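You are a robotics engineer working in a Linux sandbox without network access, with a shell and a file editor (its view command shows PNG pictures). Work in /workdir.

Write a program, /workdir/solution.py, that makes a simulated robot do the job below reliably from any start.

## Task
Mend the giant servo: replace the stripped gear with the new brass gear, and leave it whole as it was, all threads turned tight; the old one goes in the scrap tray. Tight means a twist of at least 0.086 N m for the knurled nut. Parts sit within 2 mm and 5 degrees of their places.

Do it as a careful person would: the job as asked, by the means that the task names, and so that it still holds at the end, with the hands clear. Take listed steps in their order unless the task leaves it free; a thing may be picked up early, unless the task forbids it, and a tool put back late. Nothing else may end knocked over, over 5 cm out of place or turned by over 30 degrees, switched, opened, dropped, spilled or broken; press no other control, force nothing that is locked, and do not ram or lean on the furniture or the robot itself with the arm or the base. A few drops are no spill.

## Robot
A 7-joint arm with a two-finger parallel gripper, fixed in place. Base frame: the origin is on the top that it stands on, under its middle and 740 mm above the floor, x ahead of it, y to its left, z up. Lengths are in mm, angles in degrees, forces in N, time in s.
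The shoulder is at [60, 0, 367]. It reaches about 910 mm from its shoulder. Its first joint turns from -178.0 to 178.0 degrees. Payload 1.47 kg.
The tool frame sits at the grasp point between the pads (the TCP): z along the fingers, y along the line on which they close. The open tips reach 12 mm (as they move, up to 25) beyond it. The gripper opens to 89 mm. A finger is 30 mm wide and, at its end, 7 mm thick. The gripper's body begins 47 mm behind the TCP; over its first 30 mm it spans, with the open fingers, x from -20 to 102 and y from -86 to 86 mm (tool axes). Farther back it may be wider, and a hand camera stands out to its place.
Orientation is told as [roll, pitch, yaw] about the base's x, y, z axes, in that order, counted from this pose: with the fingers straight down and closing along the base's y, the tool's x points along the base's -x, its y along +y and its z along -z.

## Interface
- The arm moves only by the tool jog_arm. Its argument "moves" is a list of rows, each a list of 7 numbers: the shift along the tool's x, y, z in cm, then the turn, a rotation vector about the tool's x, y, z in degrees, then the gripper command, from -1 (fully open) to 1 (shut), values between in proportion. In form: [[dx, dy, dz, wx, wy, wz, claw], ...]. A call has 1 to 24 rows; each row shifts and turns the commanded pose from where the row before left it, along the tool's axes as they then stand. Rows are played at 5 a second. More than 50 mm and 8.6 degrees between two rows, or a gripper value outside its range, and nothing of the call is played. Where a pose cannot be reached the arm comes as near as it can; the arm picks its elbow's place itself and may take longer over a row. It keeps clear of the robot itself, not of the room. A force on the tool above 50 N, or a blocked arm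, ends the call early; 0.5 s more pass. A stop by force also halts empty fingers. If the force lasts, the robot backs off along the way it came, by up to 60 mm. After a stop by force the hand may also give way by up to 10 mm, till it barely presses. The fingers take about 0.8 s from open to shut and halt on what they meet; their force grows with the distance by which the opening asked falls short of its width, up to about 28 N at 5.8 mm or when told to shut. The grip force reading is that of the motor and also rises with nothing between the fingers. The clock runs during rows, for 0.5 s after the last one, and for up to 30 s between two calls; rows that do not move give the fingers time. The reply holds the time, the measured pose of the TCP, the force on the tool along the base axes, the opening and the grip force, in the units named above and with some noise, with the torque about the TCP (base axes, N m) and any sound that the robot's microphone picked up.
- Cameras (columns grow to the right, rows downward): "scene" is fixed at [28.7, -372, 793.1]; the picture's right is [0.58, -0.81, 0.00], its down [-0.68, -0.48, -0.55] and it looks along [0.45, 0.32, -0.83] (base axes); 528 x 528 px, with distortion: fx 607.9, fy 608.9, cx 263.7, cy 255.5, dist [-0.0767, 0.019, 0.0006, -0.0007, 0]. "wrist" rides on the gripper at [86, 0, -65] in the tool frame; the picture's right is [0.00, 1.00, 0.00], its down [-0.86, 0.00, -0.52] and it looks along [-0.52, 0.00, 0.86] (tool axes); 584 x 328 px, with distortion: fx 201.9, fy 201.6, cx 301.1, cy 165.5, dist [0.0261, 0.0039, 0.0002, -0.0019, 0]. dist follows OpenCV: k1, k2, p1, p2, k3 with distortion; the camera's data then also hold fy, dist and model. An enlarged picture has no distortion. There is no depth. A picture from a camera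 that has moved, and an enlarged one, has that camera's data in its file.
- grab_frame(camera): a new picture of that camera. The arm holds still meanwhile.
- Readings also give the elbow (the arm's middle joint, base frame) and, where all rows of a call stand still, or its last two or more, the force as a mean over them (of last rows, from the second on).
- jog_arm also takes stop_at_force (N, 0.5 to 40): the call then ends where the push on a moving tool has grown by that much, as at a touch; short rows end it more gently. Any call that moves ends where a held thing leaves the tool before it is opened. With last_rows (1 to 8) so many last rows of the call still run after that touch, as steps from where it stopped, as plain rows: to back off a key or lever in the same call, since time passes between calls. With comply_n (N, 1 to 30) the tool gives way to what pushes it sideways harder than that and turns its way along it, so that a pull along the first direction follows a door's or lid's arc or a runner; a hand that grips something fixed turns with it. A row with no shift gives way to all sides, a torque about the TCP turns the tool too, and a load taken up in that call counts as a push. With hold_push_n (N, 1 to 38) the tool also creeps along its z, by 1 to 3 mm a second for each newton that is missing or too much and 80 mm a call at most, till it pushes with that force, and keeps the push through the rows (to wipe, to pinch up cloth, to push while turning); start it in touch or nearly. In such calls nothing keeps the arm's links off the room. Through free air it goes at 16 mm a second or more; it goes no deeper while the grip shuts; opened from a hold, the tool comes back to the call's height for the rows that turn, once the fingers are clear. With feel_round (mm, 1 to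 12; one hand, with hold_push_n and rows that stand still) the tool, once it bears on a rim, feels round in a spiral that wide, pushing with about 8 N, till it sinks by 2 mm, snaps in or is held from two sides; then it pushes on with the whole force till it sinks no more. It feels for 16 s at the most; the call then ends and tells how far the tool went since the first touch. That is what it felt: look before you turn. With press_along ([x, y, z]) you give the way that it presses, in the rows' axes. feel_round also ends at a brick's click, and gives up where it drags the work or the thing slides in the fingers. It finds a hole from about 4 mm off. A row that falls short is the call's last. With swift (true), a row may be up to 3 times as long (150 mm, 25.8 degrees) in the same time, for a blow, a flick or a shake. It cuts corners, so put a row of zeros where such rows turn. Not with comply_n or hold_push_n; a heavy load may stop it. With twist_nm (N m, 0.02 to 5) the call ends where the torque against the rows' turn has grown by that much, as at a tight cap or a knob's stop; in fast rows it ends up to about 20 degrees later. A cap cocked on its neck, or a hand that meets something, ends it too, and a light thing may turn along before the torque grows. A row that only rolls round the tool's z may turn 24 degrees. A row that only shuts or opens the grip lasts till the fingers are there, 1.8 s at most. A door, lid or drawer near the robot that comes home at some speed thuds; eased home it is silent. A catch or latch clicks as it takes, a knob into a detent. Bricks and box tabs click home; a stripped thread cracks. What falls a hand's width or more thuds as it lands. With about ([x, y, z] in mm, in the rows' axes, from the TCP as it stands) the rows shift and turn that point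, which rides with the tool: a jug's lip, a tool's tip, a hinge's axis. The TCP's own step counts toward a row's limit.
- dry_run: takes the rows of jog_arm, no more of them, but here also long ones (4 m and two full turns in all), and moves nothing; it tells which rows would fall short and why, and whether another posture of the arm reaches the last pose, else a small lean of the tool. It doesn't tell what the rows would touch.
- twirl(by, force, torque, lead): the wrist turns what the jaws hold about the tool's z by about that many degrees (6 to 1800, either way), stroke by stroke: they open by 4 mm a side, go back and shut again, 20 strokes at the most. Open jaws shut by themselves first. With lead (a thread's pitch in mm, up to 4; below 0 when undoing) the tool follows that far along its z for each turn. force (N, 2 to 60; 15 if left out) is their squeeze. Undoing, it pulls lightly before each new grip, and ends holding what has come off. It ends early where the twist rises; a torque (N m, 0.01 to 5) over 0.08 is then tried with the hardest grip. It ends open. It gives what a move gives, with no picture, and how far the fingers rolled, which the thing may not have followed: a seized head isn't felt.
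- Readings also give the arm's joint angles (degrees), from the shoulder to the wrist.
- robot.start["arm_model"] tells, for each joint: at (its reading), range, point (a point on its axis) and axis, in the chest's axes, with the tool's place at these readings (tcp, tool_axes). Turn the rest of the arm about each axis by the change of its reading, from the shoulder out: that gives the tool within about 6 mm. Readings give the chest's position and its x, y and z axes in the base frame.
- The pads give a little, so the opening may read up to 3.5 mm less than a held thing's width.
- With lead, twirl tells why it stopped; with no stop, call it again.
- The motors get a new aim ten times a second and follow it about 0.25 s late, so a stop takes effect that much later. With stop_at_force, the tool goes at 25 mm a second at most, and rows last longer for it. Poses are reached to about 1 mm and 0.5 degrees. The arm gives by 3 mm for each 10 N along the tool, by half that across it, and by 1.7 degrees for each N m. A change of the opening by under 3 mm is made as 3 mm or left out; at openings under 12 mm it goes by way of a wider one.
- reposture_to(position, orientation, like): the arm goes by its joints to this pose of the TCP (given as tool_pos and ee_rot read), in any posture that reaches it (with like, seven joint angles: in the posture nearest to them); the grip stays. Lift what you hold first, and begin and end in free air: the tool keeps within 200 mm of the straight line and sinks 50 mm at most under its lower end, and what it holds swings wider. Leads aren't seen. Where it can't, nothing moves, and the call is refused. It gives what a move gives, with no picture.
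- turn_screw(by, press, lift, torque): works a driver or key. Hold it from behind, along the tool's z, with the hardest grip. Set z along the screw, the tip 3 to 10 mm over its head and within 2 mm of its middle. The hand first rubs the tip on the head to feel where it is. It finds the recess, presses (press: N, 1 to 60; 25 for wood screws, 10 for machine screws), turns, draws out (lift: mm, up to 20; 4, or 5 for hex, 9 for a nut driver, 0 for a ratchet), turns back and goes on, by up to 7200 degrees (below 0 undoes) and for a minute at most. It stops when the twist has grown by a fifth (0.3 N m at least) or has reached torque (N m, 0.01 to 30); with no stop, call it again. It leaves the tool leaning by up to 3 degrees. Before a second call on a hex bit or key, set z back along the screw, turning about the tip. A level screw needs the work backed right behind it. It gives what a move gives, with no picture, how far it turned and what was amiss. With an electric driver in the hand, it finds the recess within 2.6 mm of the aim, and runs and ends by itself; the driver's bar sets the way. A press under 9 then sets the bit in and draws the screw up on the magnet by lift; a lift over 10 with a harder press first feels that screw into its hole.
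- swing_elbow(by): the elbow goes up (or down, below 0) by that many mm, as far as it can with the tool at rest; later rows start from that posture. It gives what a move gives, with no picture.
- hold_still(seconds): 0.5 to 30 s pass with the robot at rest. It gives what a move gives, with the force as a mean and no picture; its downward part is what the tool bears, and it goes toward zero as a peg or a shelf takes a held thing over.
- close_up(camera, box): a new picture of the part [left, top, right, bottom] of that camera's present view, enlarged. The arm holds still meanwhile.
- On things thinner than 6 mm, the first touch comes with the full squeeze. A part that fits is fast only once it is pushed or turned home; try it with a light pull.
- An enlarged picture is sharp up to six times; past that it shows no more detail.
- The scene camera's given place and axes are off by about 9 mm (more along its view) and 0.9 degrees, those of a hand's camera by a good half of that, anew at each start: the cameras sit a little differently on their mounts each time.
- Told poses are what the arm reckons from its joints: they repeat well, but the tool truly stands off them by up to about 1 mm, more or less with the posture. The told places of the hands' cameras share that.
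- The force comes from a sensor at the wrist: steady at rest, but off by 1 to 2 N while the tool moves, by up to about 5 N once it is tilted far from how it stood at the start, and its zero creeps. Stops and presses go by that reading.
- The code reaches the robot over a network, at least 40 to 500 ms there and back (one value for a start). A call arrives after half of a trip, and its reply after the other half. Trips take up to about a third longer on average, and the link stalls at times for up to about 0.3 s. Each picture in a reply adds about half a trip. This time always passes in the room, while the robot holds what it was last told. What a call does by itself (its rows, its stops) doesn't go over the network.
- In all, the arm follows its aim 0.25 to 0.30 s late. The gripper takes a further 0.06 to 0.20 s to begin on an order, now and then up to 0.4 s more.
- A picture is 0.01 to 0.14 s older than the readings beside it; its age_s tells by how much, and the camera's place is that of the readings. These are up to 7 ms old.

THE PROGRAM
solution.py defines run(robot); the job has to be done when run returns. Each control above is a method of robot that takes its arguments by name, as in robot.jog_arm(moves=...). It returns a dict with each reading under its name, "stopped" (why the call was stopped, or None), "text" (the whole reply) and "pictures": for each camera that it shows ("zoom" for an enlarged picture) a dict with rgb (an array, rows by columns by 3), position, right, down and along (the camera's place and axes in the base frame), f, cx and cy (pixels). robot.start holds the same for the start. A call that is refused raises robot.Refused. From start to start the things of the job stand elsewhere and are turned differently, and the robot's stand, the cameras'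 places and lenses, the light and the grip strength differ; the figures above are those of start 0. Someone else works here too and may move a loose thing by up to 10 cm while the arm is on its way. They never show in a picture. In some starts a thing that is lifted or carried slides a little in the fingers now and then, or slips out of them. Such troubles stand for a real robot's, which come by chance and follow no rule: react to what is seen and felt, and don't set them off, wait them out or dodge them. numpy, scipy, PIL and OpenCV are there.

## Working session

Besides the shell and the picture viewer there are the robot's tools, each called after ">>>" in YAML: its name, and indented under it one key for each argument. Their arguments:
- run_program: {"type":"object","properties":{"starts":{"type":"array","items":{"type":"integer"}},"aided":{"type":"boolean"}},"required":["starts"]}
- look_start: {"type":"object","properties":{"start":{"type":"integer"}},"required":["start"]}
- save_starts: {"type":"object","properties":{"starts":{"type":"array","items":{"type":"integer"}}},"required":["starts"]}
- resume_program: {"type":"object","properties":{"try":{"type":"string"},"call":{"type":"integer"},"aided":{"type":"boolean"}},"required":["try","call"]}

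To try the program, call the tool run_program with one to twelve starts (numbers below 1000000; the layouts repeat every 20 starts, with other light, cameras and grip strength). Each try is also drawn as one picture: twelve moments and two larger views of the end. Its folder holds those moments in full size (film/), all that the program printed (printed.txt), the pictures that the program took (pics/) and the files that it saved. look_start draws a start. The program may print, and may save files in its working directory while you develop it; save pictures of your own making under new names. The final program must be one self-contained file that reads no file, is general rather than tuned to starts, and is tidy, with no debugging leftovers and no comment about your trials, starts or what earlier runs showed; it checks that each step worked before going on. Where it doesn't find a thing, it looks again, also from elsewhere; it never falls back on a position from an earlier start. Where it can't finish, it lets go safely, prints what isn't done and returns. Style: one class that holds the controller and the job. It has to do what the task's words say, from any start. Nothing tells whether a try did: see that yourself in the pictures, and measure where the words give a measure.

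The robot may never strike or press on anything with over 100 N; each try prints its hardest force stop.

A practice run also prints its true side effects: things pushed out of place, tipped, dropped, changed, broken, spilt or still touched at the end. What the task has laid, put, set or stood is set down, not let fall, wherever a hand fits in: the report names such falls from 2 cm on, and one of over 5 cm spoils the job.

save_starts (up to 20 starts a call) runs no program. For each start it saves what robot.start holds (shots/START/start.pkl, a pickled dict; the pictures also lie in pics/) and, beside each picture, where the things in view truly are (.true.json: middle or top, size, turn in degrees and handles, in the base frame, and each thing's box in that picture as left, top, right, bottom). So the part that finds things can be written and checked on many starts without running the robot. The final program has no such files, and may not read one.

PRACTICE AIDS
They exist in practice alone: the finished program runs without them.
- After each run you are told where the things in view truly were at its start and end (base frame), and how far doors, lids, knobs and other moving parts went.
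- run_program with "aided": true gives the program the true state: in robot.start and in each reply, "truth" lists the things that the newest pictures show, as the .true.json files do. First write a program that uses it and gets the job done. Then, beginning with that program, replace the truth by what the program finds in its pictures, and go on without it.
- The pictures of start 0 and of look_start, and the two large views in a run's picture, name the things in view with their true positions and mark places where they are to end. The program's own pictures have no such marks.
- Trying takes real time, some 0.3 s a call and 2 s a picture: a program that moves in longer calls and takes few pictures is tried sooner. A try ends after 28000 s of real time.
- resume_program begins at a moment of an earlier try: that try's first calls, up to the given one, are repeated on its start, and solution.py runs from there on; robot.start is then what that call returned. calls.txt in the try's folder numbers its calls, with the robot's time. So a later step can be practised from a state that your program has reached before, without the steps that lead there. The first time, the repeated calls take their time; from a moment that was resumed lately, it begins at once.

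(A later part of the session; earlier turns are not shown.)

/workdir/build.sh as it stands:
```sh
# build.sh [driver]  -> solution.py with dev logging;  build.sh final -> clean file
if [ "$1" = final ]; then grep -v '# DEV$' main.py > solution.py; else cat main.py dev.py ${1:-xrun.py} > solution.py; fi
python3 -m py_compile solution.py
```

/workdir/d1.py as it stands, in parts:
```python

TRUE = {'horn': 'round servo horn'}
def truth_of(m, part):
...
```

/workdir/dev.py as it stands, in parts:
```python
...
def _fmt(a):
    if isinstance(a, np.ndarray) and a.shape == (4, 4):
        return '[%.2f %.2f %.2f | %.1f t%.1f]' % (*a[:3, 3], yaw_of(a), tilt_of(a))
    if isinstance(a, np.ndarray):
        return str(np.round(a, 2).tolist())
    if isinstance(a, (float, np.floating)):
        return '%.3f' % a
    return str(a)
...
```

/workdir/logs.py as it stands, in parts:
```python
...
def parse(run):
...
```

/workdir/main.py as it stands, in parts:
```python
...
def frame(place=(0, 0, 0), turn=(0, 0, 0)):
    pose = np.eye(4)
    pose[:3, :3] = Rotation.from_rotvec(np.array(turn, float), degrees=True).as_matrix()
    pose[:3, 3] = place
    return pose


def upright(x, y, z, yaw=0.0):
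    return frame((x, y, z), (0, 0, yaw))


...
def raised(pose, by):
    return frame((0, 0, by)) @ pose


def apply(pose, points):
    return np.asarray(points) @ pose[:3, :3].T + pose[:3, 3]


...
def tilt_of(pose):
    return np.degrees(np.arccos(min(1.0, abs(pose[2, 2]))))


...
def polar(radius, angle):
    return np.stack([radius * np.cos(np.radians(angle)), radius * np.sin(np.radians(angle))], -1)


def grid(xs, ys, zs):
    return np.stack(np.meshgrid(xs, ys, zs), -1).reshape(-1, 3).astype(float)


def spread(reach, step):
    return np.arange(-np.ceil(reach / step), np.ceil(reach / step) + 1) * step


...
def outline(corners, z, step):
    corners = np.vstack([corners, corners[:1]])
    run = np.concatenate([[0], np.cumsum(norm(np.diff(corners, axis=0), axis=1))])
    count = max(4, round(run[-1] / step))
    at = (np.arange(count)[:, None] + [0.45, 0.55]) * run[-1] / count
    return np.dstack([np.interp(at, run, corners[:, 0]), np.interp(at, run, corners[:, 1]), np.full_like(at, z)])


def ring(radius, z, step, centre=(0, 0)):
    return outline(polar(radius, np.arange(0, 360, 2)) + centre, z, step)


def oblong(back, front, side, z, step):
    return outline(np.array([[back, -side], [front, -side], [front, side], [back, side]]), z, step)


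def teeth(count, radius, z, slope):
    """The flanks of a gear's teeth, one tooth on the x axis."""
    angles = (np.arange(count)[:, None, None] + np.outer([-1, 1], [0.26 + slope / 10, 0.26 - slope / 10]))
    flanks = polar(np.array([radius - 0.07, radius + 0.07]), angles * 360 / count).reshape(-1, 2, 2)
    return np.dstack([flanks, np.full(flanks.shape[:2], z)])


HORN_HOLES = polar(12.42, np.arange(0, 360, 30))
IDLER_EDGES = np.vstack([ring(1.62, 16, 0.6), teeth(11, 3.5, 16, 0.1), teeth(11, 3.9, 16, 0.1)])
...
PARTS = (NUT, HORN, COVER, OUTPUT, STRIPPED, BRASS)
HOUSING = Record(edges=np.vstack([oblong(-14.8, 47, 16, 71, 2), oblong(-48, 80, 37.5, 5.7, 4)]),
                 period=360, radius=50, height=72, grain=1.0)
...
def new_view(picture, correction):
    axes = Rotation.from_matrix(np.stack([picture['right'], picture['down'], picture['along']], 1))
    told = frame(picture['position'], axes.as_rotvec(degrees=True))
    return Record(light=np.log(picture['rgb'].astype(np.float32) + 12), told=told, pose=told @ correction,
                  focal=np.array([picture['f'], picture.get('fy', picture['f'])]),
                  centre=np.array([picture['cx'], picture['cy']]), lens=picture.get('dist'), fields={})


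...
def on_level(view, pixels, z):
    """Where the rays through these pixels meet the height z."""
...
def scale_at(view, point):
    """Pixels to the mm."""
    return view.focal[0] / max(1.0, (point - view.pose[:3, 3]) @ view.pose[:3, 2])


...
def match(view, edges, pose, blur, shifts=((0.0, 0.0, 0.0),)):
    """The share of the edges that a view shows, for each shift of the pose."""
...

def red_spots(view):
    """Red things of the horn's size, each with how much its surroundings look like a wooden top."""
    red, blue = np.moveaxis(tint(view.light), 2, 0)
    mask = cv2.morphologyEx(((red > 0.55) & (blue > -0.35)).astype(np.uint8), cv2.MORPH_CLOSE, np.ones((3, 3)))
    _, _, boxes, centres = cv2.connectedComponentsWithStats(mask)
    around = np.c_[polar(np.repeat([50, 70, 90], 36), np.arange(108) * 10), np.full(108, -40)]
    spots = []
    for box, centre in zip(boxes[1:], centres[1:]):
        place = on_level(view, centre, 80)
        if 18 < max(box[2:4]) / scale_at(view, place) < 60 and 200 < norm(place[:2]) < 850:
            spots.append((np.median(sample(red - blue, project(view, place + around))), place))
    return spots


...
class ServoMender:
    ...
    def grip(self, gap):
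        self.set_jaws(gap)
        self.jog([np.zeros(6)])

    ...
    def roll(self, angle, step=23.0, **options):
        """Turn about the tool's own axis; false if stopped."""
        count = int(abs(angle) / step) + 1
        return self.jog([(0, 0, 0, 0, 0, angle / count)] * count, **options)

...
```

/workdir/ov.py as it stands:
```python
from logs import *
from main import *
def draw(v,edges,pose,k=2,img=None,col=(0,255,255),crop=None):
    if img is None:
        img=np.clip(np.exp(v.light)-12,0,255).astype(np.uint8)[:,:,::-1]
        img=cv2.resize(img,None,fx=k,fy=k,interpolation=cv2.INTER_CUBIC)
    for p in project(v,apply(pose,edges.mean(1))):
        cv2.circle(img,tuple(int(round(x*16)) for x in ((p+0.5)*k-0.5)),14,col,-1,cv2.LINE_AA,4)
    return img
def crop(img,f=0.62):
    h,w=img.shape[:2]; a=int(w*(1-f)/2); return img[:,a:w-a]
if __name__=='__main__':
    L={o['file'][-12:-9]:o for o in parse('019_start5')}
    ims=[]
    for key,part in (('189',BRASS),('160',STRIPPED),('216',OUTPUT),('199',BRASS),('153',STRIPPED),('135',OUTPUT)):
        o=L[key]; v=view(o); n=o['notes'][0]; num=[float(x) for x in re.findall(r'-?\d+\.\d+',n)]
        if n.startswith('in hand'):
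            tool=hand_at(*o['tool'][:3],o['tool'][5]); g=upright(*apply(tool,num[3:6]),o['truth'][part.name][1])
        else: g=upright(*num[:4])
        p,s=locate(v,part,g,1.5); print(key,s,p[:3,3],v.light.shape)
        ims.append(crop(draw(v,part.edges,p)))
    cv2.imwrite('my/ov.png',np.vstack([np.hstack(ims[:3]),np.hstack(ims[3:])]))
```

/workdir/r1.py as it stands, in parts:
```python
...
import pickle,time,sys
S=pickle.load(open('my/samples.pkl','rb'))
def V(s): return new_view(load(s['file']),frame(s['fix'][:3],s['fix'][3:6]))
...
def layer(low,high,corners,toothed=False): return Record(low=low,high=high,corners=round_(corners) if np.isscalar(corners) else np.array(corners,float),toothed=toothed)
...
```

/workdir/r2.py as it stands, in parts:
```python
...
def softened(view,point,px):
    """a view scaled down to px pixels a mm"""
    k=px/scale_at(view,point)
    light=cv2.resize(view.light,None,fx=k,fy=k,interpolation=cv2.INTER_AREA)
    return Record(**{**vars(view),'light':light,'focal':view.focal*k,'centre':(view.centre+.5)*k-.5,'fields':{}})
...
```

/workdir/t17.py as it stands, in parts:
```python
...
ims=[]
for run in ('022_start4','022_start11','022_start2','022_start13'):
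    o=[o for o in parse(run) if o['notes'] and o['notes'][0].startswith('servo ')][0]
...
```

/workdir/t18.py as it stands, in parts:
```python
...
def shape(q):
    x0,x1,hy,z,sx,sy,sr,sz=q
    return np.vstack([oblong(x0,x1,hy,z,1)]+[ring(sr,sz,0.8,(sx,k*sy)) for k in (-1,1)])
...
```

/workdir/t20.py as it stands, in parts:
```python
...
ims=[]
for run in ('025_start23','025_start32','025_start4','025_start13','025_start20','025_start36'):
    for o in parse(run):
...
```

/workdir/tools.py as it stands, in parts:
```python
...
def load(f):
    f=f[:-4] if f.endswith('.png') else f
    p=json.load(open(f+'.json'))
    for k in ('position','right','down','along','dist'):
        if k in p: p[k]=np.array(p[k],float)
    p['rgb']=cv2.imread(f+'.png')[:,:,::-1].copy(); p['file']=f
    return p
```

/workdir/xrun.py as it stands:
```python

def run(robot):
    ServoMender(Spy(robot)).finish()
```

```bash
cd /workdir && cp main.py main_v4.py && python3 - <<'EOF'
s=open('main.py').read()
def rep(a,b,n=1):
    global s
    assert s.count(a)==n,(a,s.count(a))
    s=s.replace(a,b)
a=s.index("HORN_HOLES = polar"); b=s.index("HOUSING = Record")
s=s[:a]+'''def layer(low, high, size, toothed=False):
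    """A slice of a part between two heights: round with this radius, or with these corners."""
    corners = polar(size, np.arange(0, 360, 15)) if np.isscalar(size) else np.array(size, float)
    sides = np.roll(corners, -1, 0) - corners
    normals = sides[:, ::-1] * [1, -1] / norm(sides, axis=1)[:, None]
    return Record(low=low, high=high, corners=corners, toothed=toothed, normals=normals, bounds=(corners * normals).sum(1))


def bore(radius, height):
    return np.vstack([ring(radius, 0, 0.5), ring(radius, height, 0.5)])


def hull(part):
    return np.array([(*corner, z) for one in part.layers for corner in one.corners for z in (one.low, one.high)])


def resting(part, tilt):
    """The pose of a part that lies tilted on the table, with its middle over the origin."""
    pose = frame(turn=(tilt, 0, 0)) @ frame((-part.grip[0], 0, -part.height / 2))
    return raised(pose, -apply(pose, hull(part))[:, 2].min())


def uprights(places, low, high, step):
    """Edges along a part's axis at these places."""
    count = max(1, round((high - low) / step))
    heights = low + (np.arange(count)[:, None] + [0.45, 0.55]) * (high - low) / count
    return np.array([[(*place, z) for z in pair] for place in places for pair in heights])


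def visible_edges(part, eye, sharp):
    """The edges of a part as seen from a point in its frame; teeth are grooves when sharp, else a plain rim."""
    step = max(1.0, part.radius / 14)
    edges = [part.holes]
    for one in part.layers:
        if sharp and one.toothed:
            edges.append(uprights(1.04 * outline(one.corners, 0, step)[:, 0, :2], one.low, one.high, np.inf))
        else:
            across = one.corners @ [-eye[1], eye[0]]
            edges += [outline(one.corners, one.low, step), outline(one.corners, one.high, step),
                      uprights(one.corners[[across.argmin(), across.argmax()]], one.low, one.high, step)]
    edges = np.vstack(edges)
    rays = (eye - edges[:, :1]) / norm(eye)
    probes = edges[:, :1] + rays * np.geomspace(0.7, 2 * part.radius + 8, 16)[:, None]
    hidden = [((probes[..., :2] @ one.normals.T < one.bounds - 0.2).all(-1)
               & (probes[..., 2] > one.low) & (probes[..., 2] < one.high)).any(1) for one in part.layers]
    return edges[~np.any(hidden, 0)]


HORN_HOLES = polar(12.42, np.arange(0, 360, 30))

# edges: what shows from above. layers, holes: its solid form. tilts: the ways that it can lie.
# period: the turn after which it looks the same. width: its size between the jaws. grip: the tool's place in
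# its frame. seat: its place in the servo's frame. entry: the height over the seat at which its bore begins to
# guide it. colour: its red and blue tint and its brightness against the table. grain: the search's coarseness.
NUT = Record(name='knurled nut', edges=np.vstack([ring(7.6, 11, 0.8), ring(2.32, 11, 0.3)]),
             layers=[layer(0, 3, 5.3), layer(3, 11, 7.6)], holes=bore(2.32, 11), tilts=(0, 90, 180),
             period=0, radius=8, height=11, width=15.3, grip=(0, 0, 27), seat=(0, 0, 82), entry=8,
             colour=(-0.1, 0.25, 0), grain=0.3)
HORN = Record(name='horn', edges=np.vstack([ring(15.87, 8, 1.5)] + [ring(0.77, 8, 0.8, at) for at in HORN_HOLES]),
              layers=[layer(0, 3, 6.6), layer(3, 8, 15.9)], holes=bore(3.4, 8), tilts=(0, 90, 180),
              period=30, radius=16, height=8, width=31.9, grip=(0, 0, 26.5), seat=(0, 0, 74), entry=16,
              colour=(0.8, 0.2, 0), grain=0.3)
COVER = Record(name='gear cover',
               edges=np.vstack([oblong(-14.8, 47, 16, 25, 2.5), ring(8.85, 27, 3), ring(4.55, 27, 1)]),
               layers=[layer(0, 25, [(-14.8, -16), (47, -16), (47, 16), (-14.8, 16)]), layer(25, 27, 8.85)],
               holes=np.vstack([oblong(-12.8, 45, 14, 0, 2.5), ring(4.55, 27, 1)]), tilts=(0, 90, -90, 180),
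               period=360, radius=36, height=27, width=33.0, grip=(16, 0, 29), seat=(0, 0, 46), entry=22,
               colour=(-0.1, 0.25, -1.0), grain=0.7)
OUTPUT = Record(name='output gear',
                edges=np.vstack([ring(2.2, 31, 0.5), ring(2.97, 31, 0.7), teeth(34, 12.13, 15.8, 0.1)]),
                layers=[layer(0, 11, 5.7), layer(11, 15.8, 12.2, True), layer(15.8, 25, 4), layer(25, 31, 3.35)],
                holes=bore(2.2, 31), tilts=(0, 58, 90, 119, 180),
                period=360 / 34, radius=13, height=31, width=24.1, grip=(0, 0, 27.5), seat=(0, 0, 49), entry=41,
                colour=(-0.1, 0.25, 0), grain=0.3)
STRIPPED = Record(name='stripped gear',
                  edges=np.vstack([ring(1.62, 16, 0.6), teeth(11, 3.5, 16, 0.1), teeth(11, 3.9, 16, 0.1)]),
                  layers=[layer(0, 4.5, 3.4), layer(4.5, 9.25, 10.1, True), layer(9.25, 16, 3.7, True)],
                  holes=bore(1.62, 16), tilts=(0, 32, 90, 133, 180),
                  period=360 / 11, radius=11, height=16, width=20.3, grip=(0, 0, 30), seat=(17.1, 0, 49), entry=19,
                  colour=(-0.07, 0.17, 0), grain=0.3)
BRASS = Record(**{**vars(STRIPPED), 'name': 'brass gear', 'colour': (0.05, -0.45, 0)})
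PARTS = (NUT, HORN, COVER, OUTPUT, STRIPPED, BRASS)
'''+s[b:]
rep('''def red_spots(view):''','''def softened(view, point):
    """A view made so coarse that a gear's teeth at this point blend into a rim."""
    by = min(1.0, 1.6 / scale_at(view, point))
    return Record(**{**vars(view), 'light': cv2.resize(view.light, None, fx=by, fy=by, interpolation=cv2.INTER_AREA),
                     'focal': view.focal * by, 'centre': (view.centre + 0.5) * by - 0.5, 'fields': {}})


def lie_of(views, part, place, levels):
    """The likeliest of the ways that a part can lie near a place on one of these levels, and its match."""
    unit = max(1.0, part.radius / 18)
    soft = [(softened(view, np.array([*place, levels[0]])), False) for view in views]

    def search(looks, tilt, base, shifts, turns, blur):
        found, rest = [], resting(part, tilt)
        for turn in turns / unit if tilt % 180 or part is COVER else [0]:
            pose, scores = base @ upright(0, 0, 0, turn) @ rest, []
            for view, sharp in looks:
                edges = visible_edges(part, apply(inv(pose), view.pose[:3, 3]), sharp)
                pixels = max(1, round(blur * unit * scale_at(view, base[:3, 3])))
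                scores.append((match(view, edges, pose, pixels, shifts) - 0.15) * np.sqrt(len(edges)) / 10)
            scores = np.mean(scores, 0)
            found.append((frame(shifts[scores.argmax()]) @ pose @ inv(rest), scores.max()))
        return max(found, key=lambda entry: entry[1])

    wide, fine, found = spread(14, 1) * unit, spread(1.6, 0.4) * unit, []
    for tilt in part.tilts:
        base, _ = search(soft, tilt, upright(*place, 0), grid(wide, wide, levels), np.arange(0, 360 * unit, 15), 0.6)
        base, score = search(soft + [(view, True) for view in views], tilt, base,
                             grid(fine, fine, spread(2, 1)), spread(12, 4), 0.4)
        found.append((base @ resting(part, tilt), score))
    return max(found, key=lambda entry: entry[1])


def red_spots(view):''')
rep('''    return np.degrees(np.arccos(min(1.0, abs(pose[2, 2]))))''','''    return np.degrees(np.arccos(np.clip(pose[2, 2], -1, 1)))''')
open('main.py','w').write(s)
EOF
sed -i 's/tilt_of(a))/min(tilt_of(a), 180 - tilt_of(a)) if 0 else tilt_of(a))/; s/min(tilt_of(a), 180 - tilt_of(a)) if 0 else //' dev.py; grep -n tilt_of main.py dev.py
cat > r5.py <<'EOF'
from ov import *
import pickle,time
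S=pickle.load(open('my/samples.pkl','rb'))
def V(s): return new_view(load(s['file']),frame(s['fix'][:3],s['fix'][3:6]))
P={p.name:p for p in PARTS}
rng=np.random.default_rng(0)
for nv in (1,2):
  t=time.time()
  for name,part in P.items():
    line=[]
    for i in range(0,len(S),2):
        s=S[i]
        if s['name']!=name or s['tilt'] in (96,160): continue
        pose,sc=lie_of([V(s),V(S[i+1])][:nv],part,s['c'][:2]+rng.uniform(-6,6,2),(0,6) if nv>1 else (2,))
        err=norm(apply(pose,(part.grip[0],0,part.height/2))-s['c'])
        line.append('%.0f%s%s'%(100*sc,'!%.0f'%err if err>3.5 else '','' if abs(tilt_of(pose)-s['tilt'])<8 else 'BAD%d>%d'%(s['tilt'],tilt_of(pose))))
    print(nv,name[:5],*line)
  print((time.time()-t)/57)
T={};F={}
for run in ('022_start9','022_start18','025_start23','025_start32','025_start20','025_start4','025_start37','025_start15','022_start2'):
    for o in parse(run):
        if o['notes'] and o['notes'][0].startswith('find '):
            n=o['notes'][0]; name=n[5:n.index(' [')]; part=P[name]; v=view(o); old=float(n.split()[-1])
            if old<0.4 and len(F.get((run,name),[]))>11: continue
            c=on_level(v,np.array(v.light.shape[1::-1])/2,part.height/2)
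            pose,sc=lie_of([v],part,c[:2],(2,))
            tr=np.array(o['truth'][{'horn':'round servo horn'}.get(name,name)][0])
            hit=norm(tr[:2]-c[:2])<16 and tr[2]<30
            (T if hit else F).setdefault(name if hit else (run,name),[]).append('%.0f/%d'%(100*sc,tilt_of(pose))+('(%.2f)'%old if hit and (old<0.6 or tilt_of(pose)>1) else ''))
for k,v in T.items(): print('true',k,*v)
for k,v in F.items(): print('false',k,*v)
EOF
python3 r5.py
```

```text
main.py:61:def tilt_of(pose):
dev.py:7:        return '[%.2f %.2f %.2f | %.1f t%.1f]' % (*a[:3, 3], yaw_of(a), tilt_of(a))
1 knurl 75 81 91!4 45 45 29BAD90>180 81!4 95 36 42!4
1 horn 117 120 137 109 133 130 128 123 126 127 126 128
1 gear  104 131 100 74!4 106 92 94
1 outpu 64 68 78 59 67!4 71 64 51 47
1 strip 53 62!4 63 61 52 69 49!4 65 47!4 58!4 57
1 brass 61!5 53!4 66!5 60 66!4 68 62!5 61!5
0.8179156654759457
2 knurl 71 75 81 54 39 22BAD90>180 79 88 32 38
2 horn 117 122 128 71 123 122 131 119 127 124 117 117
2 gear  82 108 86 71 77 74 73
2 outpu 60 62 73 48 64 68 61 46 47
2 strip 48 54 27 54 55 65 54 63 39 57 53
2 brass 52 56 62 46 57 62 57 58
3.029229289606998
true stripped gear 55/133(0.20) 41/0 33/0 37/0 40/0 43/0 36/0 43/0 41/0 38/0 43/0 44/0
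true brass gear 28/0 36/0 48/0 25/0 46/0 47/0 48/0 44/0
true output gear 53/0 76/0 83/0 76/0 67/0 84/0
true gear cover 111/0 98/0 139/0 127/0 101/0 96/0
true horn 114/0 109/0 110/0 116/0 111/0 115/0
true knurled nut 73/0 35/89(0.28) 41/89(0.35) 78/0 73/0 78/0 78/0 79/0
false ('022_start9', 'stripped gear') 14/89 16/89 10/89 12/133 9/180 5/133 5/89 -7/32 -12/89 13/133 13/133 -4/32
false ('022_start18', 'knurled nut') 26/89 35/89 25/89 25/89 31/89 8/89 27/89 33/89 22/89 18/89 28/89 19/89
false ('025_start23', 'stripped gear') 7/89 22/133 5/31 7/89 10/32 8/133 6/89 8/89 0/89 -4/0 6/31 5/31
false ('025_start32', 'stripped gear') -2/31
false ('025_start15', 'brass gear') -11/31
false ('022_start2', 'brass gear') -12/0
```

```bash
cd /workdir; wc -l main.py dev.py xrun.py d1.py build.sh; sed -n 1,420p main.py
```

```text
 1057 main.py
   38 dev.py
    3 xrun.py
   48 d1.py
    3 build.sh
 1149 total
"""Mend the giant servo: open it, swap the stripped gear for the brass one, and close it again.

Lengths are in mm and angles in degrees. A pose is a 4 x 4 matrix in the base frame. A part's
own frame lies in its underside, on its bore. The servo's frame lies on the table under the
threaded post, with x toward the motor gear.
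"""
from types import SimpleNamespace as Record

import cv2
import numpy as np
from numpy.linalg import inv, norm
from scipy.optimize import least_squares, minimize
from scipy.spatial.transform import Rotation

CRUISE = 135.0      # tool height at which a held part clears the servo
HIGH = 300.0        # tool height at which the fingers clear all that stands on the table
JAW_TRAVEL = 89.0
FINGER_REACH = 25.0
STROKE = 150.0      # the wrist turns the nut between plus and minus this angle
PITCH = 0.7
TIGHT = 0.086       # N m
TRIES = 6
SURE = 0.4          # share of a part's edges that must be seen in a wide search
LIKELY = 0.3        # and where the part is expected


# ---------------------------------------------------------------------------------- geometry

def frame(place=(0, 0, 0), turn=(0, 0, 0)):
    pose = np.eye(4)
    pose[:3, :3] = Rotation.from_rotvec(np.array(turn, float), degrees=True).as_matrix()
    pose[:3, 3] = place
    return pose


def upright(x, y, z, yaw=0.0):
    return frame((x, y, z), (0, 0, yaw))


def hand_at(x, y, z, yaw):
    """The tool with its fingers straight down."""
    return upright(x, y, z, yaw) @ np.diag([-1.0, 1.0, -1.0, 1.0])


def raised(pose, by):
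    return frame((0, 0, by)) @ pose


def apply(pose, points):
    return np.asarray(points) @ pose[:3, :3].T + pose[:3, 3]


def turn_of(pose):
    return Rotation.from_matrix(pose[:3, :3]).as_rotvec(degrees=True)


def yaw_of(pose):
    return np.degrees(np.arctan2(-pose[0, 1], pose[1, 1]))


def tilt_of(pose):
    return np.degrees(np.arccos(np.clip(pose[2, 2], -1, 1)))


def wrap(angle, period=360.0):
    return (angle + period / 2) % period - period / 2


def polar(radius, angle):
    return np.stack([radius * np.cos(np.radians(angle)), radius * np.sin(np.radians(angle))], -1)


def grid(xs, ys, zs):
    return np.stack(np.meshgrid(xs, ys, zs), -1).reshape(-1, 3).astype(float)


def spread(reach, step):
    return np.arange(-np.ceil(reach / step), np.ceil(reach / step) + 1) * step


# ------------------------------------------------------------------------------------ shapes
# A shape is a set of edge elements, each a pair of points close together on an edge.

def outline(corners, z, step):
    corners = np.vstack([corners, corners[:1]])
    run = np.concatenate([[0], np.cumsum(norm(np.diff(corners, axis=0), axis=1))])
    count = max(4, round(run[-1] / step))
    at = (np.arange(count)[:, None] + [0.45, 0.55]) * run[-1] / count
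    return np.dstack([np.interp(at, run, corners[:, 0]), np.interp(at, run, corners[:, 1]), np.full_like(at, z)])


def ring(radius, z, step, centre=(0, 0)):
    return outline(polar(radius, np.arange(0, 360, 2)) + centre, z, step)


def oblong(back, front, side, z, step):
    return outline(np.array([[back, -side], [front, -side], [front, side], [back, side]]), z, step)


def teeth(count, radius, z, slope):
    """The flanks of a gear's teeth, one tooth on the x axis."""
    angles = (np.arange(count)[:, None, None] + np.outer([-1, 1], [0.26 + slope / 10, 0.26 - slope / 10]))
    flanks = polar(np.array([radius - 0.07, radius + 0.07]), angles * 360 / count).reshape(-1, 2, 2)
    return np.dstack([flanks, np.full(flanks.shape[:2], z)])


def layer(low, high, size, toothed=False):
    """A slice of a part between two heights: round with this radius, or with these corners."""
    corners = polar(size, np.arange(0, 360, 15)) if np.isscalar(size) else np.array(size, float)
    sides = np.roll(corners, -1, 0) - corners
    normals = sides[:, ::-1] * [1, -1] / norm(sides, axis=1)[:, None]
    return Record(low=low, high=high, corners=corners, toothed=toothed, normals=normals, bounds=(corners * normals).sum(1))


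def bore(radius, height):
    return np.vstack([ring(radius, 0, 0.5), ring(radius, height, 0.5)])


def hull(part):
    return np.array([(*corner, z) for one in part.layers for corner in one.corners for z in (one.low, one.high)])


def resting(part, tilt):
    """The pose of a part that lies tilted on the table, with its middle over the origin."""
    pose = frame(turn=(tilt, 0, 0)) @ frame((-part.grip[0], 0, -part.height / 2))
    return raised(pose, -apply(pose, hull(part))[:, 2].min())


def uprights(places, low, high, step):
    """Edges along a part's axis at these places."""
    count = max(1, round((high - low) / step))
    heights = low + (np.arange(count)[:, None] + [0.45, 0.55]) * (high - low) / count
    return np.array([[(*place, z) for z in pair] for place in places for pair in heights])


def visible_edges(part, eye, sharp):
    """The edges of a part as seen from a point in its frame; teeth are grooves when sharp, else a plain rim."""
    step = max(1.0, part.radius / 14)
    edges = [part.holes]
    for one in part.layers:
        if sharp and one.toothed:
            edges.append(uprights(1.04 * outline(one.corners, 0, step)[:, 0, :2], one.low, one.high, np.inf))
        else:
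            across = one.corners @ [-eye[1], eye[0]]
            edges += [outline(one.corners, one.low, step), outline(one.corners, one.high, step),
                      uprights(one.corners[[across.argmin(), across.argmax()]], one.low, one.high, step)]
    edges = np.vstack(edges)
    rays = (eye - edges[:, :1]) / norm(eye)
    probes = edges[:, :1] + rays * np.geomspace(0.7, 2 * part.radius + 8, 16)[:, None]
    hidden = [((probes[..., :2] @ one.normals.T < one.bounds - 0.2).all(-1)
               & (probes[..., 2] > one.low) & (probes[..., 2] < one.high)).any(1) for one in part.layers]
    return edges[~np.any(hidden, 0)]


HORN_HOLES = polar(12.42, np.arange(0, 360, 30))

# edges: what shows from above. layers, holes: its solid form. tilts: the ways that it can lie.
# period: the turn after which it looks the same. width: its size between the jaws. grip: the tool's place in
# its frame. seat: its place in the servo's frame. entry: the height over the seat at which its bore begins to
# guide it. colour: its red and blue tint and its brightness against the table. grain: the search's coarseness.
NUT = Record(name='knurled nut', edges=np.vstack([ring(7.6, 11, 0.8), ring(2.32, 11, 0.3)]),
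             layers=[layer(0, 3, 5.3), layer(3, 11, 7.6)], holes=bore(2.32, 11), tilts=(0, 90, 180),
             period=0, radius=8, height=11, width=15.3, grip=(0, 0, 27), seat=(0, 0, 82), entry=8,
             colour=(-0.1, 0.25, 0), grain=0.3)
HORN = Record(name='horn', edges=np.vstack([ring(15.87, 8, 1.5)] + [ring(0.77, 8, 0.8, at) for at in HORN_HOLES]),
              layers=[layer(0, 3, 6.6), layer(3, 8, 15.9)], holes=bore(3.4, 8), tilts=(0, 90, 180),
              period=30, radius=16, height=8, width=31.9, grip=(0, 0, 26.5), seat=(0, 0, 74), entry=16,
              colour=(0.8, 0.2, 0), grain=0.3)
COVER = Record(name='gear cover',
               edges=np.vstack([oblong(-14.8, 47, 16, 25, 2.5), ring(8.85, 27, 3), ring(4.55, 27, 1)]),
               layers=[layer(0, 25, [(-14.8, -16), (47, -16), (47, 16), (-14.8, 16)]), layer(25, 27, 8.85)],
               holes=np.vstack([oblong(-12.8, 45, 14, 0, 2.5), ring(4.55, 27, 1)]), tilts=(0, 90, -90, 180),
               period=360, radius=36, height=27, width=33.0, grip=(16, 0, 29), seat=(0, 0, 46), entry=22,
               colour=(-0.1, 0.25, -1.0), grain=0.7)
OUTPUT = Record(name='output gear',
                edges=np.vstack([ring(2.2, 31, 0.5), ring(2.97, 31, 0.7), teeth(34, 12.13, 15.8, 0.1)]),
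                layers=[layer(0, 11, 5.7), layer(11, 15.8, 12.2, True), layer(15.8, 25, 4), layer(25, 31, 3.35)],
                holes=bore(2.2, 31), tilts=(0, 58, 90, 119, 180),
                period=360 / 34, radius=13, height=31, width=24.1, grip=(0, 0, 27.5), seat=(0, 0, 49), entry=41,
                colour=(-0.1, 0.25, 0), grain=0.3)
STRIPPED = Record(name='stripped gear',
                  edges=np.vstack([ring(1.62, 16, 0.6), teeth(11, 3.5, 16, 0.1), teeth(11, 3.9, 16, 0.1)]),
                  layers=[layer(0, 4.5, 3.4), layer(4.5, 9.25, 10.1, True), layer(9.25, 16, 3.7, True)],
                  holes=bore(1.62, 16), tilts=(0, 32, 90, 133, 180),
                  period=360 / 11, radius=11, height=16, width=20.3, grip=(0, 0, 30), seat=(17.1, 0, 49), entry=19,
                  colour=(-0.07, 0.17, 0), grain=0.3)
BRASS = Record(**{**vars(STRIPPED), 'name': 'brass gear', 'colour': (0.05, -0.45, 0)})
PARTS = (NUT, HORN, COVER, OUTPUT, STRIPPED, BRASS)
HOUSING = Record(edges=np.vstack([oblong(-14.8, 47, 16, 71, 2), oblong(-48, 80, 37.5, 5.7, 4)]),
                 period=360, radius=50, height=72, grain=1.0)
TAB = Record(edges=np.vstack([oblong(-5.9, 4, 13, 0, 1), ring(2.5, 0.8, 0.8, (0, 7.1)), ring(2.5, 0.8, 0.8, (0, -7.1))]),
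             period=0, radius=14, height=0, grain=0.3)
PLATE_BOX = ((-48, -37.5, -9), (80, 37.5, 6))
SERVO_BOXES = (PLATE_BOX, ((-36, -17, -9), (68, 17, 73)), ((-11, -11, -9), (11, 11, 94)))
TRAY = Record(size=(110, 85), level=14, floor=4, low=(-1.2, -0.4), high=(-0.25, 0.3))
BOARD = Record(size=(170, 50), level=7, floor=8, low=(0.085, -0.2), high=(0.35, 0.1))
THREAD_START = 4.2  # the loose nut rests this far over its seat


# ------------------------------------------------------------------------------------ vision

def new_view(picture, correction):
    axes = Rotation.from_matrix(np.stack([picture['right'], picture['down'], picture['along']], 1))
    told = frame(picture['position'], axes.as_rotvec(degrees=True))
    return Record(light=np.log(picture['rgb'].astype(np.float32) + 12), told=told, pose=told @ correction,
                  focal=np.array([picture['f'], picture.get('fy', picture['f'])]),
                  centre=np.array([picture['cx'], picture['cy']]), lens=picture.get('dist'), fields={})


def project(view, points):
    local = (np.asarray(points) - view.pose[:3, 3]) @ view.pose[:3, :3]
    flat = local[..., :2] / np.maximum(local[..., 2:], 1e-3)
    if view.lens is not None:
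        k1, k2, p1, p2 = view.lens[:4]
        square = np.minimum((flat ** 2).sum(-1, keepdims=True), 4.0)
        flat = flat * (1 + k1 * square + k2 * square ** 2 + 2 * (flat @ [p2, p1])[..., None]) + square * [p2, p1]
    return flat * view.focal + view.centre


def on_level(view, pixels, z):
    """Where the rays through these pixels meet the height z."""
    flat = (np.asarray(pixels, float) - view.centre) / view.focal
    if view.lens is not None:
        flat = cv2.undistortPoints(flat.reshape(-1, 1, 2), np.eye(3), np.array(view.lens, float)).reshape(flat.shape)
    rays = np.concatenate([flat, np.ones_like(flat[..., :1])], -1) @ view.pose[:3, :3].T
    return view.pose[:3, 3] + rays * (z - view.pose[2, 3]) / rays[..., 2:]


def scale_at(view, point):
    """Pixels to the mm."""
    return view.focal[0] / max(1.0, (point - view.pose[:3, 3]) @ view.pose[:3, 2])


def sample(image, pixels):
    rows = np.clip(pixels, -9, 9999).astype(np.float32).reshape(-1, pixels.shape[-2], 2)
    values = [cv2.remap(image, rows[k:k + 30000], None, cv2.INTER_LINEAR) for k in range(0, len(rows), 30000)]
    return np.concatenate(values).reshape(pixels.shape[:-1] + image.shape[2:])


def tint(light):
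    """Red and blue against green, which shade leaves nearly alone."""
    return light[..., ::2] - light[..., 1:2]


def edge_field(view, blur):
    """Thin edges as vectors at twice their direction, so that dark on light counts like light on dark."""
    if 0 not in view.fields:
        smooth = cv2.GaussianBlur(view.light, (0, 0), 1.0)
        slope = cv2.Sobel(smooth, -1, 1, 0) + 1j * cv2.Sobel(smooth, -1, 0, 1)
        slope = np.take_along_axis(slope, abs(slope).argmax(2)[..., None], 2)[..., 0]
        noise = max(2.5 * np.median(abs(slope)), 0.05)
        thin = cv2.Canny((1000 * slope.real).astype(np.int16), (1000 * slope.imag).astype(np.int16),
                         1000 * noise, 1500 * noise, L2gradient=True) > 0
        field = thin * np.minimum(1, abs(slope) / (3 * noise)) * np.exp(2j * np.angle(slope))
        view.fields[0] = np.dstack([field.real, field.imag]).astype(np.float32)
    if blur not in view.fields:
        view.fields[blur] = cv2.GaussianBlur(view.fields[0], (0, 0), blur) * np.float32(blur * np.sqrt(2 * np.pi))
    return view.fields[blur]


def match(view, edges, pose, blur, shifts=((0.0, 0.0, 0.0),)):
    """The share of the edges that a view shows, for each shift of the pose."""
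    ends = apply(pose, edges)
    along = np.diff(project(view, ends), axis=1)[:, 0]
    twice = 2 * np.arctan2(along[:, 0], -along[:, 1])
    scores = []
    for batch in np.array_split(np.asarray(shifts), len(shifts) // 500 + 1):
        seen = sample(edge_field(view, blur), project(view, ends.mean(1) + batch[:, None]))
        scores.append(seen[..., 0] @ np.cos(twice) + seen[..., 1] @ np.sin(twice))
    return np.concatenate(scores) / len(edges)


def refine(view, shape, pose, free):
    """The best pose near this one, and its match.

    free: what may change; 0 and 1 shift it level, 2 along the line of sight, 3 to 5 turn it about its own axes.
    """
    top = frame((0, 0, shape.height))
    sight = (pose @ top - view.pose)[:3, 3]
    steps = np.diag(np.repeat([0.25, 15 / shape.radius], 3))
    steps[2, :3] = sight / 100

    def moved(amounts):
        change = amounts @ steps[list(free)]
        return frame(change[:3]) @ pose @ top @ frame(turn=change[3:]) @ inv(top)

    amounts = np.zeros(len(free))
    for blur in (2.5, 1.3):
        simplex = amounts + np.eye(len(free) + 1, len(free), -1)
        best = minimize(lambda trial: trial @ trial / 2000 - match(view, shape.edges, moved(trial), blur)[0], amounts,
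                        method='Nelder-Mead', options={'initial_simplex': simplex, 'xatol': 0.03, 'fatol': 0.001})
        amounts = best.x
    return moved(amounts), -best.fun


def locate(view, shape, guess, reach, lifts=(0.0,), swing=180.0):
    """Search a view for a shape: within reach of a guess, at these lifts and turned by up to swing."""
    scale = scale_at(view, apply(guess, (0, 0, shape.height)))
    blur = max(1.3, round(shape.grain * scale, 1))
    step = 1.4 * blur / scale
    shifts = grid(spread(reach, step), spread(reach, step), lifts)
    found = []
    for turn in spread(min(swing, shape.period / 2), np.degrees(1.3 * step / shape.radius)):
        turned = guess @ upright(0, 0, 0, turn)
        scores = match(view, shape.edges, turned, blur, shifts)
        found.append((scores.max(), frame(shifts[scores.argmax()]) @ turned))
    found.sort(key=lambda entry: -entry[0])
    free = (0, 1, 5) if shape.period else (0, 1)
    return max((refine(view, shape, pose, free) for _, pose in found[:3]), key=lambda entry: entry[1])


def softened(view, point):
    """A view made so coarse that a gear's teeth at this point blend into a rim."""
    by = min(1.0, 1.6 / scale_at(view, point))
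    return Record(**{**vars(view), 'light': cv2.resize(view.light, None, fx=by, fy=by, interpolation=cv2.INTER_AREA),
                     'focal': view.focal * by, 'centre': (view.centre + 0.5) * by - 0.5, 'fields': {}})


def lie_of(views, part, place, levels):
    """The likeliest of the ways that a part can lie near a place on one of these levels, and its match."""
    unit = max(1.0, part.radius / 18)
    soft = [(softened(view, np.array([*place, levels[0]])), False) for view in views]

    def search(looks, tilt, base, shifts, turns, blur):
        found, rest = [], resting(part, tilt)
        for turn in turns / unit if tilt % 180 or part is COVER else [0]:
            pose, scores = base @ upright(0, 0, 0, turn) @ rest, []
            for view, sharp in looks:
                edges = visible_edges(part, apply(inv(pose), view.pose[:3, 3]), sharp)
                pixels = max(1, round(blur * unit * scale_at(view, base[:3, 3])))
                scores.append((match(view, edges, pose, pixels, shifts) - 0.15) * np.sqrt(len(edges)) / 10)
            scores = np.mean(scores, 0)
            found.append((frame(shifts[scores.argmax()]) @ pose @ inv(rest), scores.max()))
        return max(found, key=lambda entry: entry[1])

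    wide, fine, found = spread(14, 1) * unit, spread(1.6, 0.4) * unit, []
    for tilt in part.tilts:
        base, _ = search(soft, tilt, upright(*place, 0), grid(wide, wide, levels), np.arange(0, 360 * unit, 15), 0.6)
        base, score = search(soft + [(view, True) for view in views], tilt, base,
                             grid(fine, fine, spread(2, 1)), spread(12, 4), 0.4)
        found.append((base @ resting(part, tilt), score))
    return max(found, key=lambda entry: entry[1])


def red_spots(view):
    """Red things of the horn's size, each with how much its surroundings look like a wooden top."""
    red, blue = np.moveaxis(tint(view.light), 2, 0)
    mask = cv2.morphologyEx(((red > 0.55) & (blue > -0.35)).astype(np.uint8), cv2.MORPH_CLOSE, np.ones((3, 3)))
    _, _, boxes, centres = cv2.connectedComponentsWithStats(mask)
    around = np.c_[polar(np.repeat([50, 70, 90], 36), np.arange(108) * 10), np.full(108, -40)]
    spots = []
    for box, centre in zip(boxes[1:], centres[1:]):
        place = on_level(view, centre, 80)
        if 18 < max(box[2:4]) / scale_at(view, place) < 60 and 200 < norm(place[:2]) < 850:
            spots.append((np.median(sample(red - blue, project(view, place + around))), place))
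    return spots


def inside(pose, box, points, margin=0.0):
    local = apply(inv(pose), points)
    return ((local > np.subtract(box[0], margin)) & (local < np.add(box[1], margin))).all(-1)


def disc(radius):
    return cv2.getStructuringElement(cv2.MORPH_ELLIPSE, (2 * int(radius) + 1,) * 2)


def hand_points(gap):
    """Points on the underside of the fingers and of the gripper's body, in the tool's frame."""
    fingers = np.vstack([grid(np.linspace(-17, 17, 5), np.outer([-1, 1], gap / 2 + np.linspace(0, 9 + 0.8 * up, 3)).ravel(),
                              [FINGER_REACH - up]) for up in (0, 12, 24, 40)])
    return fingers, grid(np.linspace(-28, 110, 11), np.linspace(-94, 94, 13), [-45])


# --------------------------------------------------------------------------------------- job

class ServoMender:
    """Drives the arm and the wrist camera through the repair."""

    def __init__(self, robot):
        self.robot = robot
        self.claw = -1.0
        self.sounds = ''
        self.bias = np.eye(4)   # takes the tool's readings to the frame in which the camera's place is told
        self.take(robot.start)
        self.correction = np.eye(4)
        self.camera = new_view(robot.start['pictures']['wrist'], self.correction)
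        self.mount = inv(self.tool) @ self.camera.told
        self.servo = None       # the servo's frame
        self.survey = []        # wide views from high up
        self.table = None       # the table's colour
        self.tab = None         # a mounting tab in the servo's frame, as a landmark
        self.seats = {part.name: frame(part.seat) for part in PARTS}
        self.blocked = []       # hand poses that could not be reached
        self.poses = {}         # where each part was last seen
        self.part = None        # the part in the fingers
        self.held = None        # its pose in the tool's frame
        self.overhead = None

    # ------------------------------------------------------------------------------- motion

    def take(self, reply):
        """Keep the readings of a reply."""
        self.reply = reply
        turn = Rotation.from_euler('xyz', reply['ee_rot'], degrees=True).as_rotvec(degrees=True)
        self.tool = self.bias @ frame(reply['tool_pos'], turn) @ hand_at(0, 0, 0, 0)
        self.sounds += str(reply.get('heard', ''))

    def jog(self, rows, **options):
        """Play rows of a shift (mm) and a turn; false if the arm stopped early."""
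        moves = [[float(v) for v in (*np.divide(row[:3], 10), *row[3:], self.claw)] for row in rows]
        for first in range(0, len(moves), 24):
            self.take(self.robot.jog_arm(moves=moves[first:first + 24], **options))
            if self.part and (self.reply['finger_gap'] < self.part.width - 4 or self.emptied()):
                self.lose()
            if self.reply['stopped']:
                return False
        return True

    def emptied(self):
```

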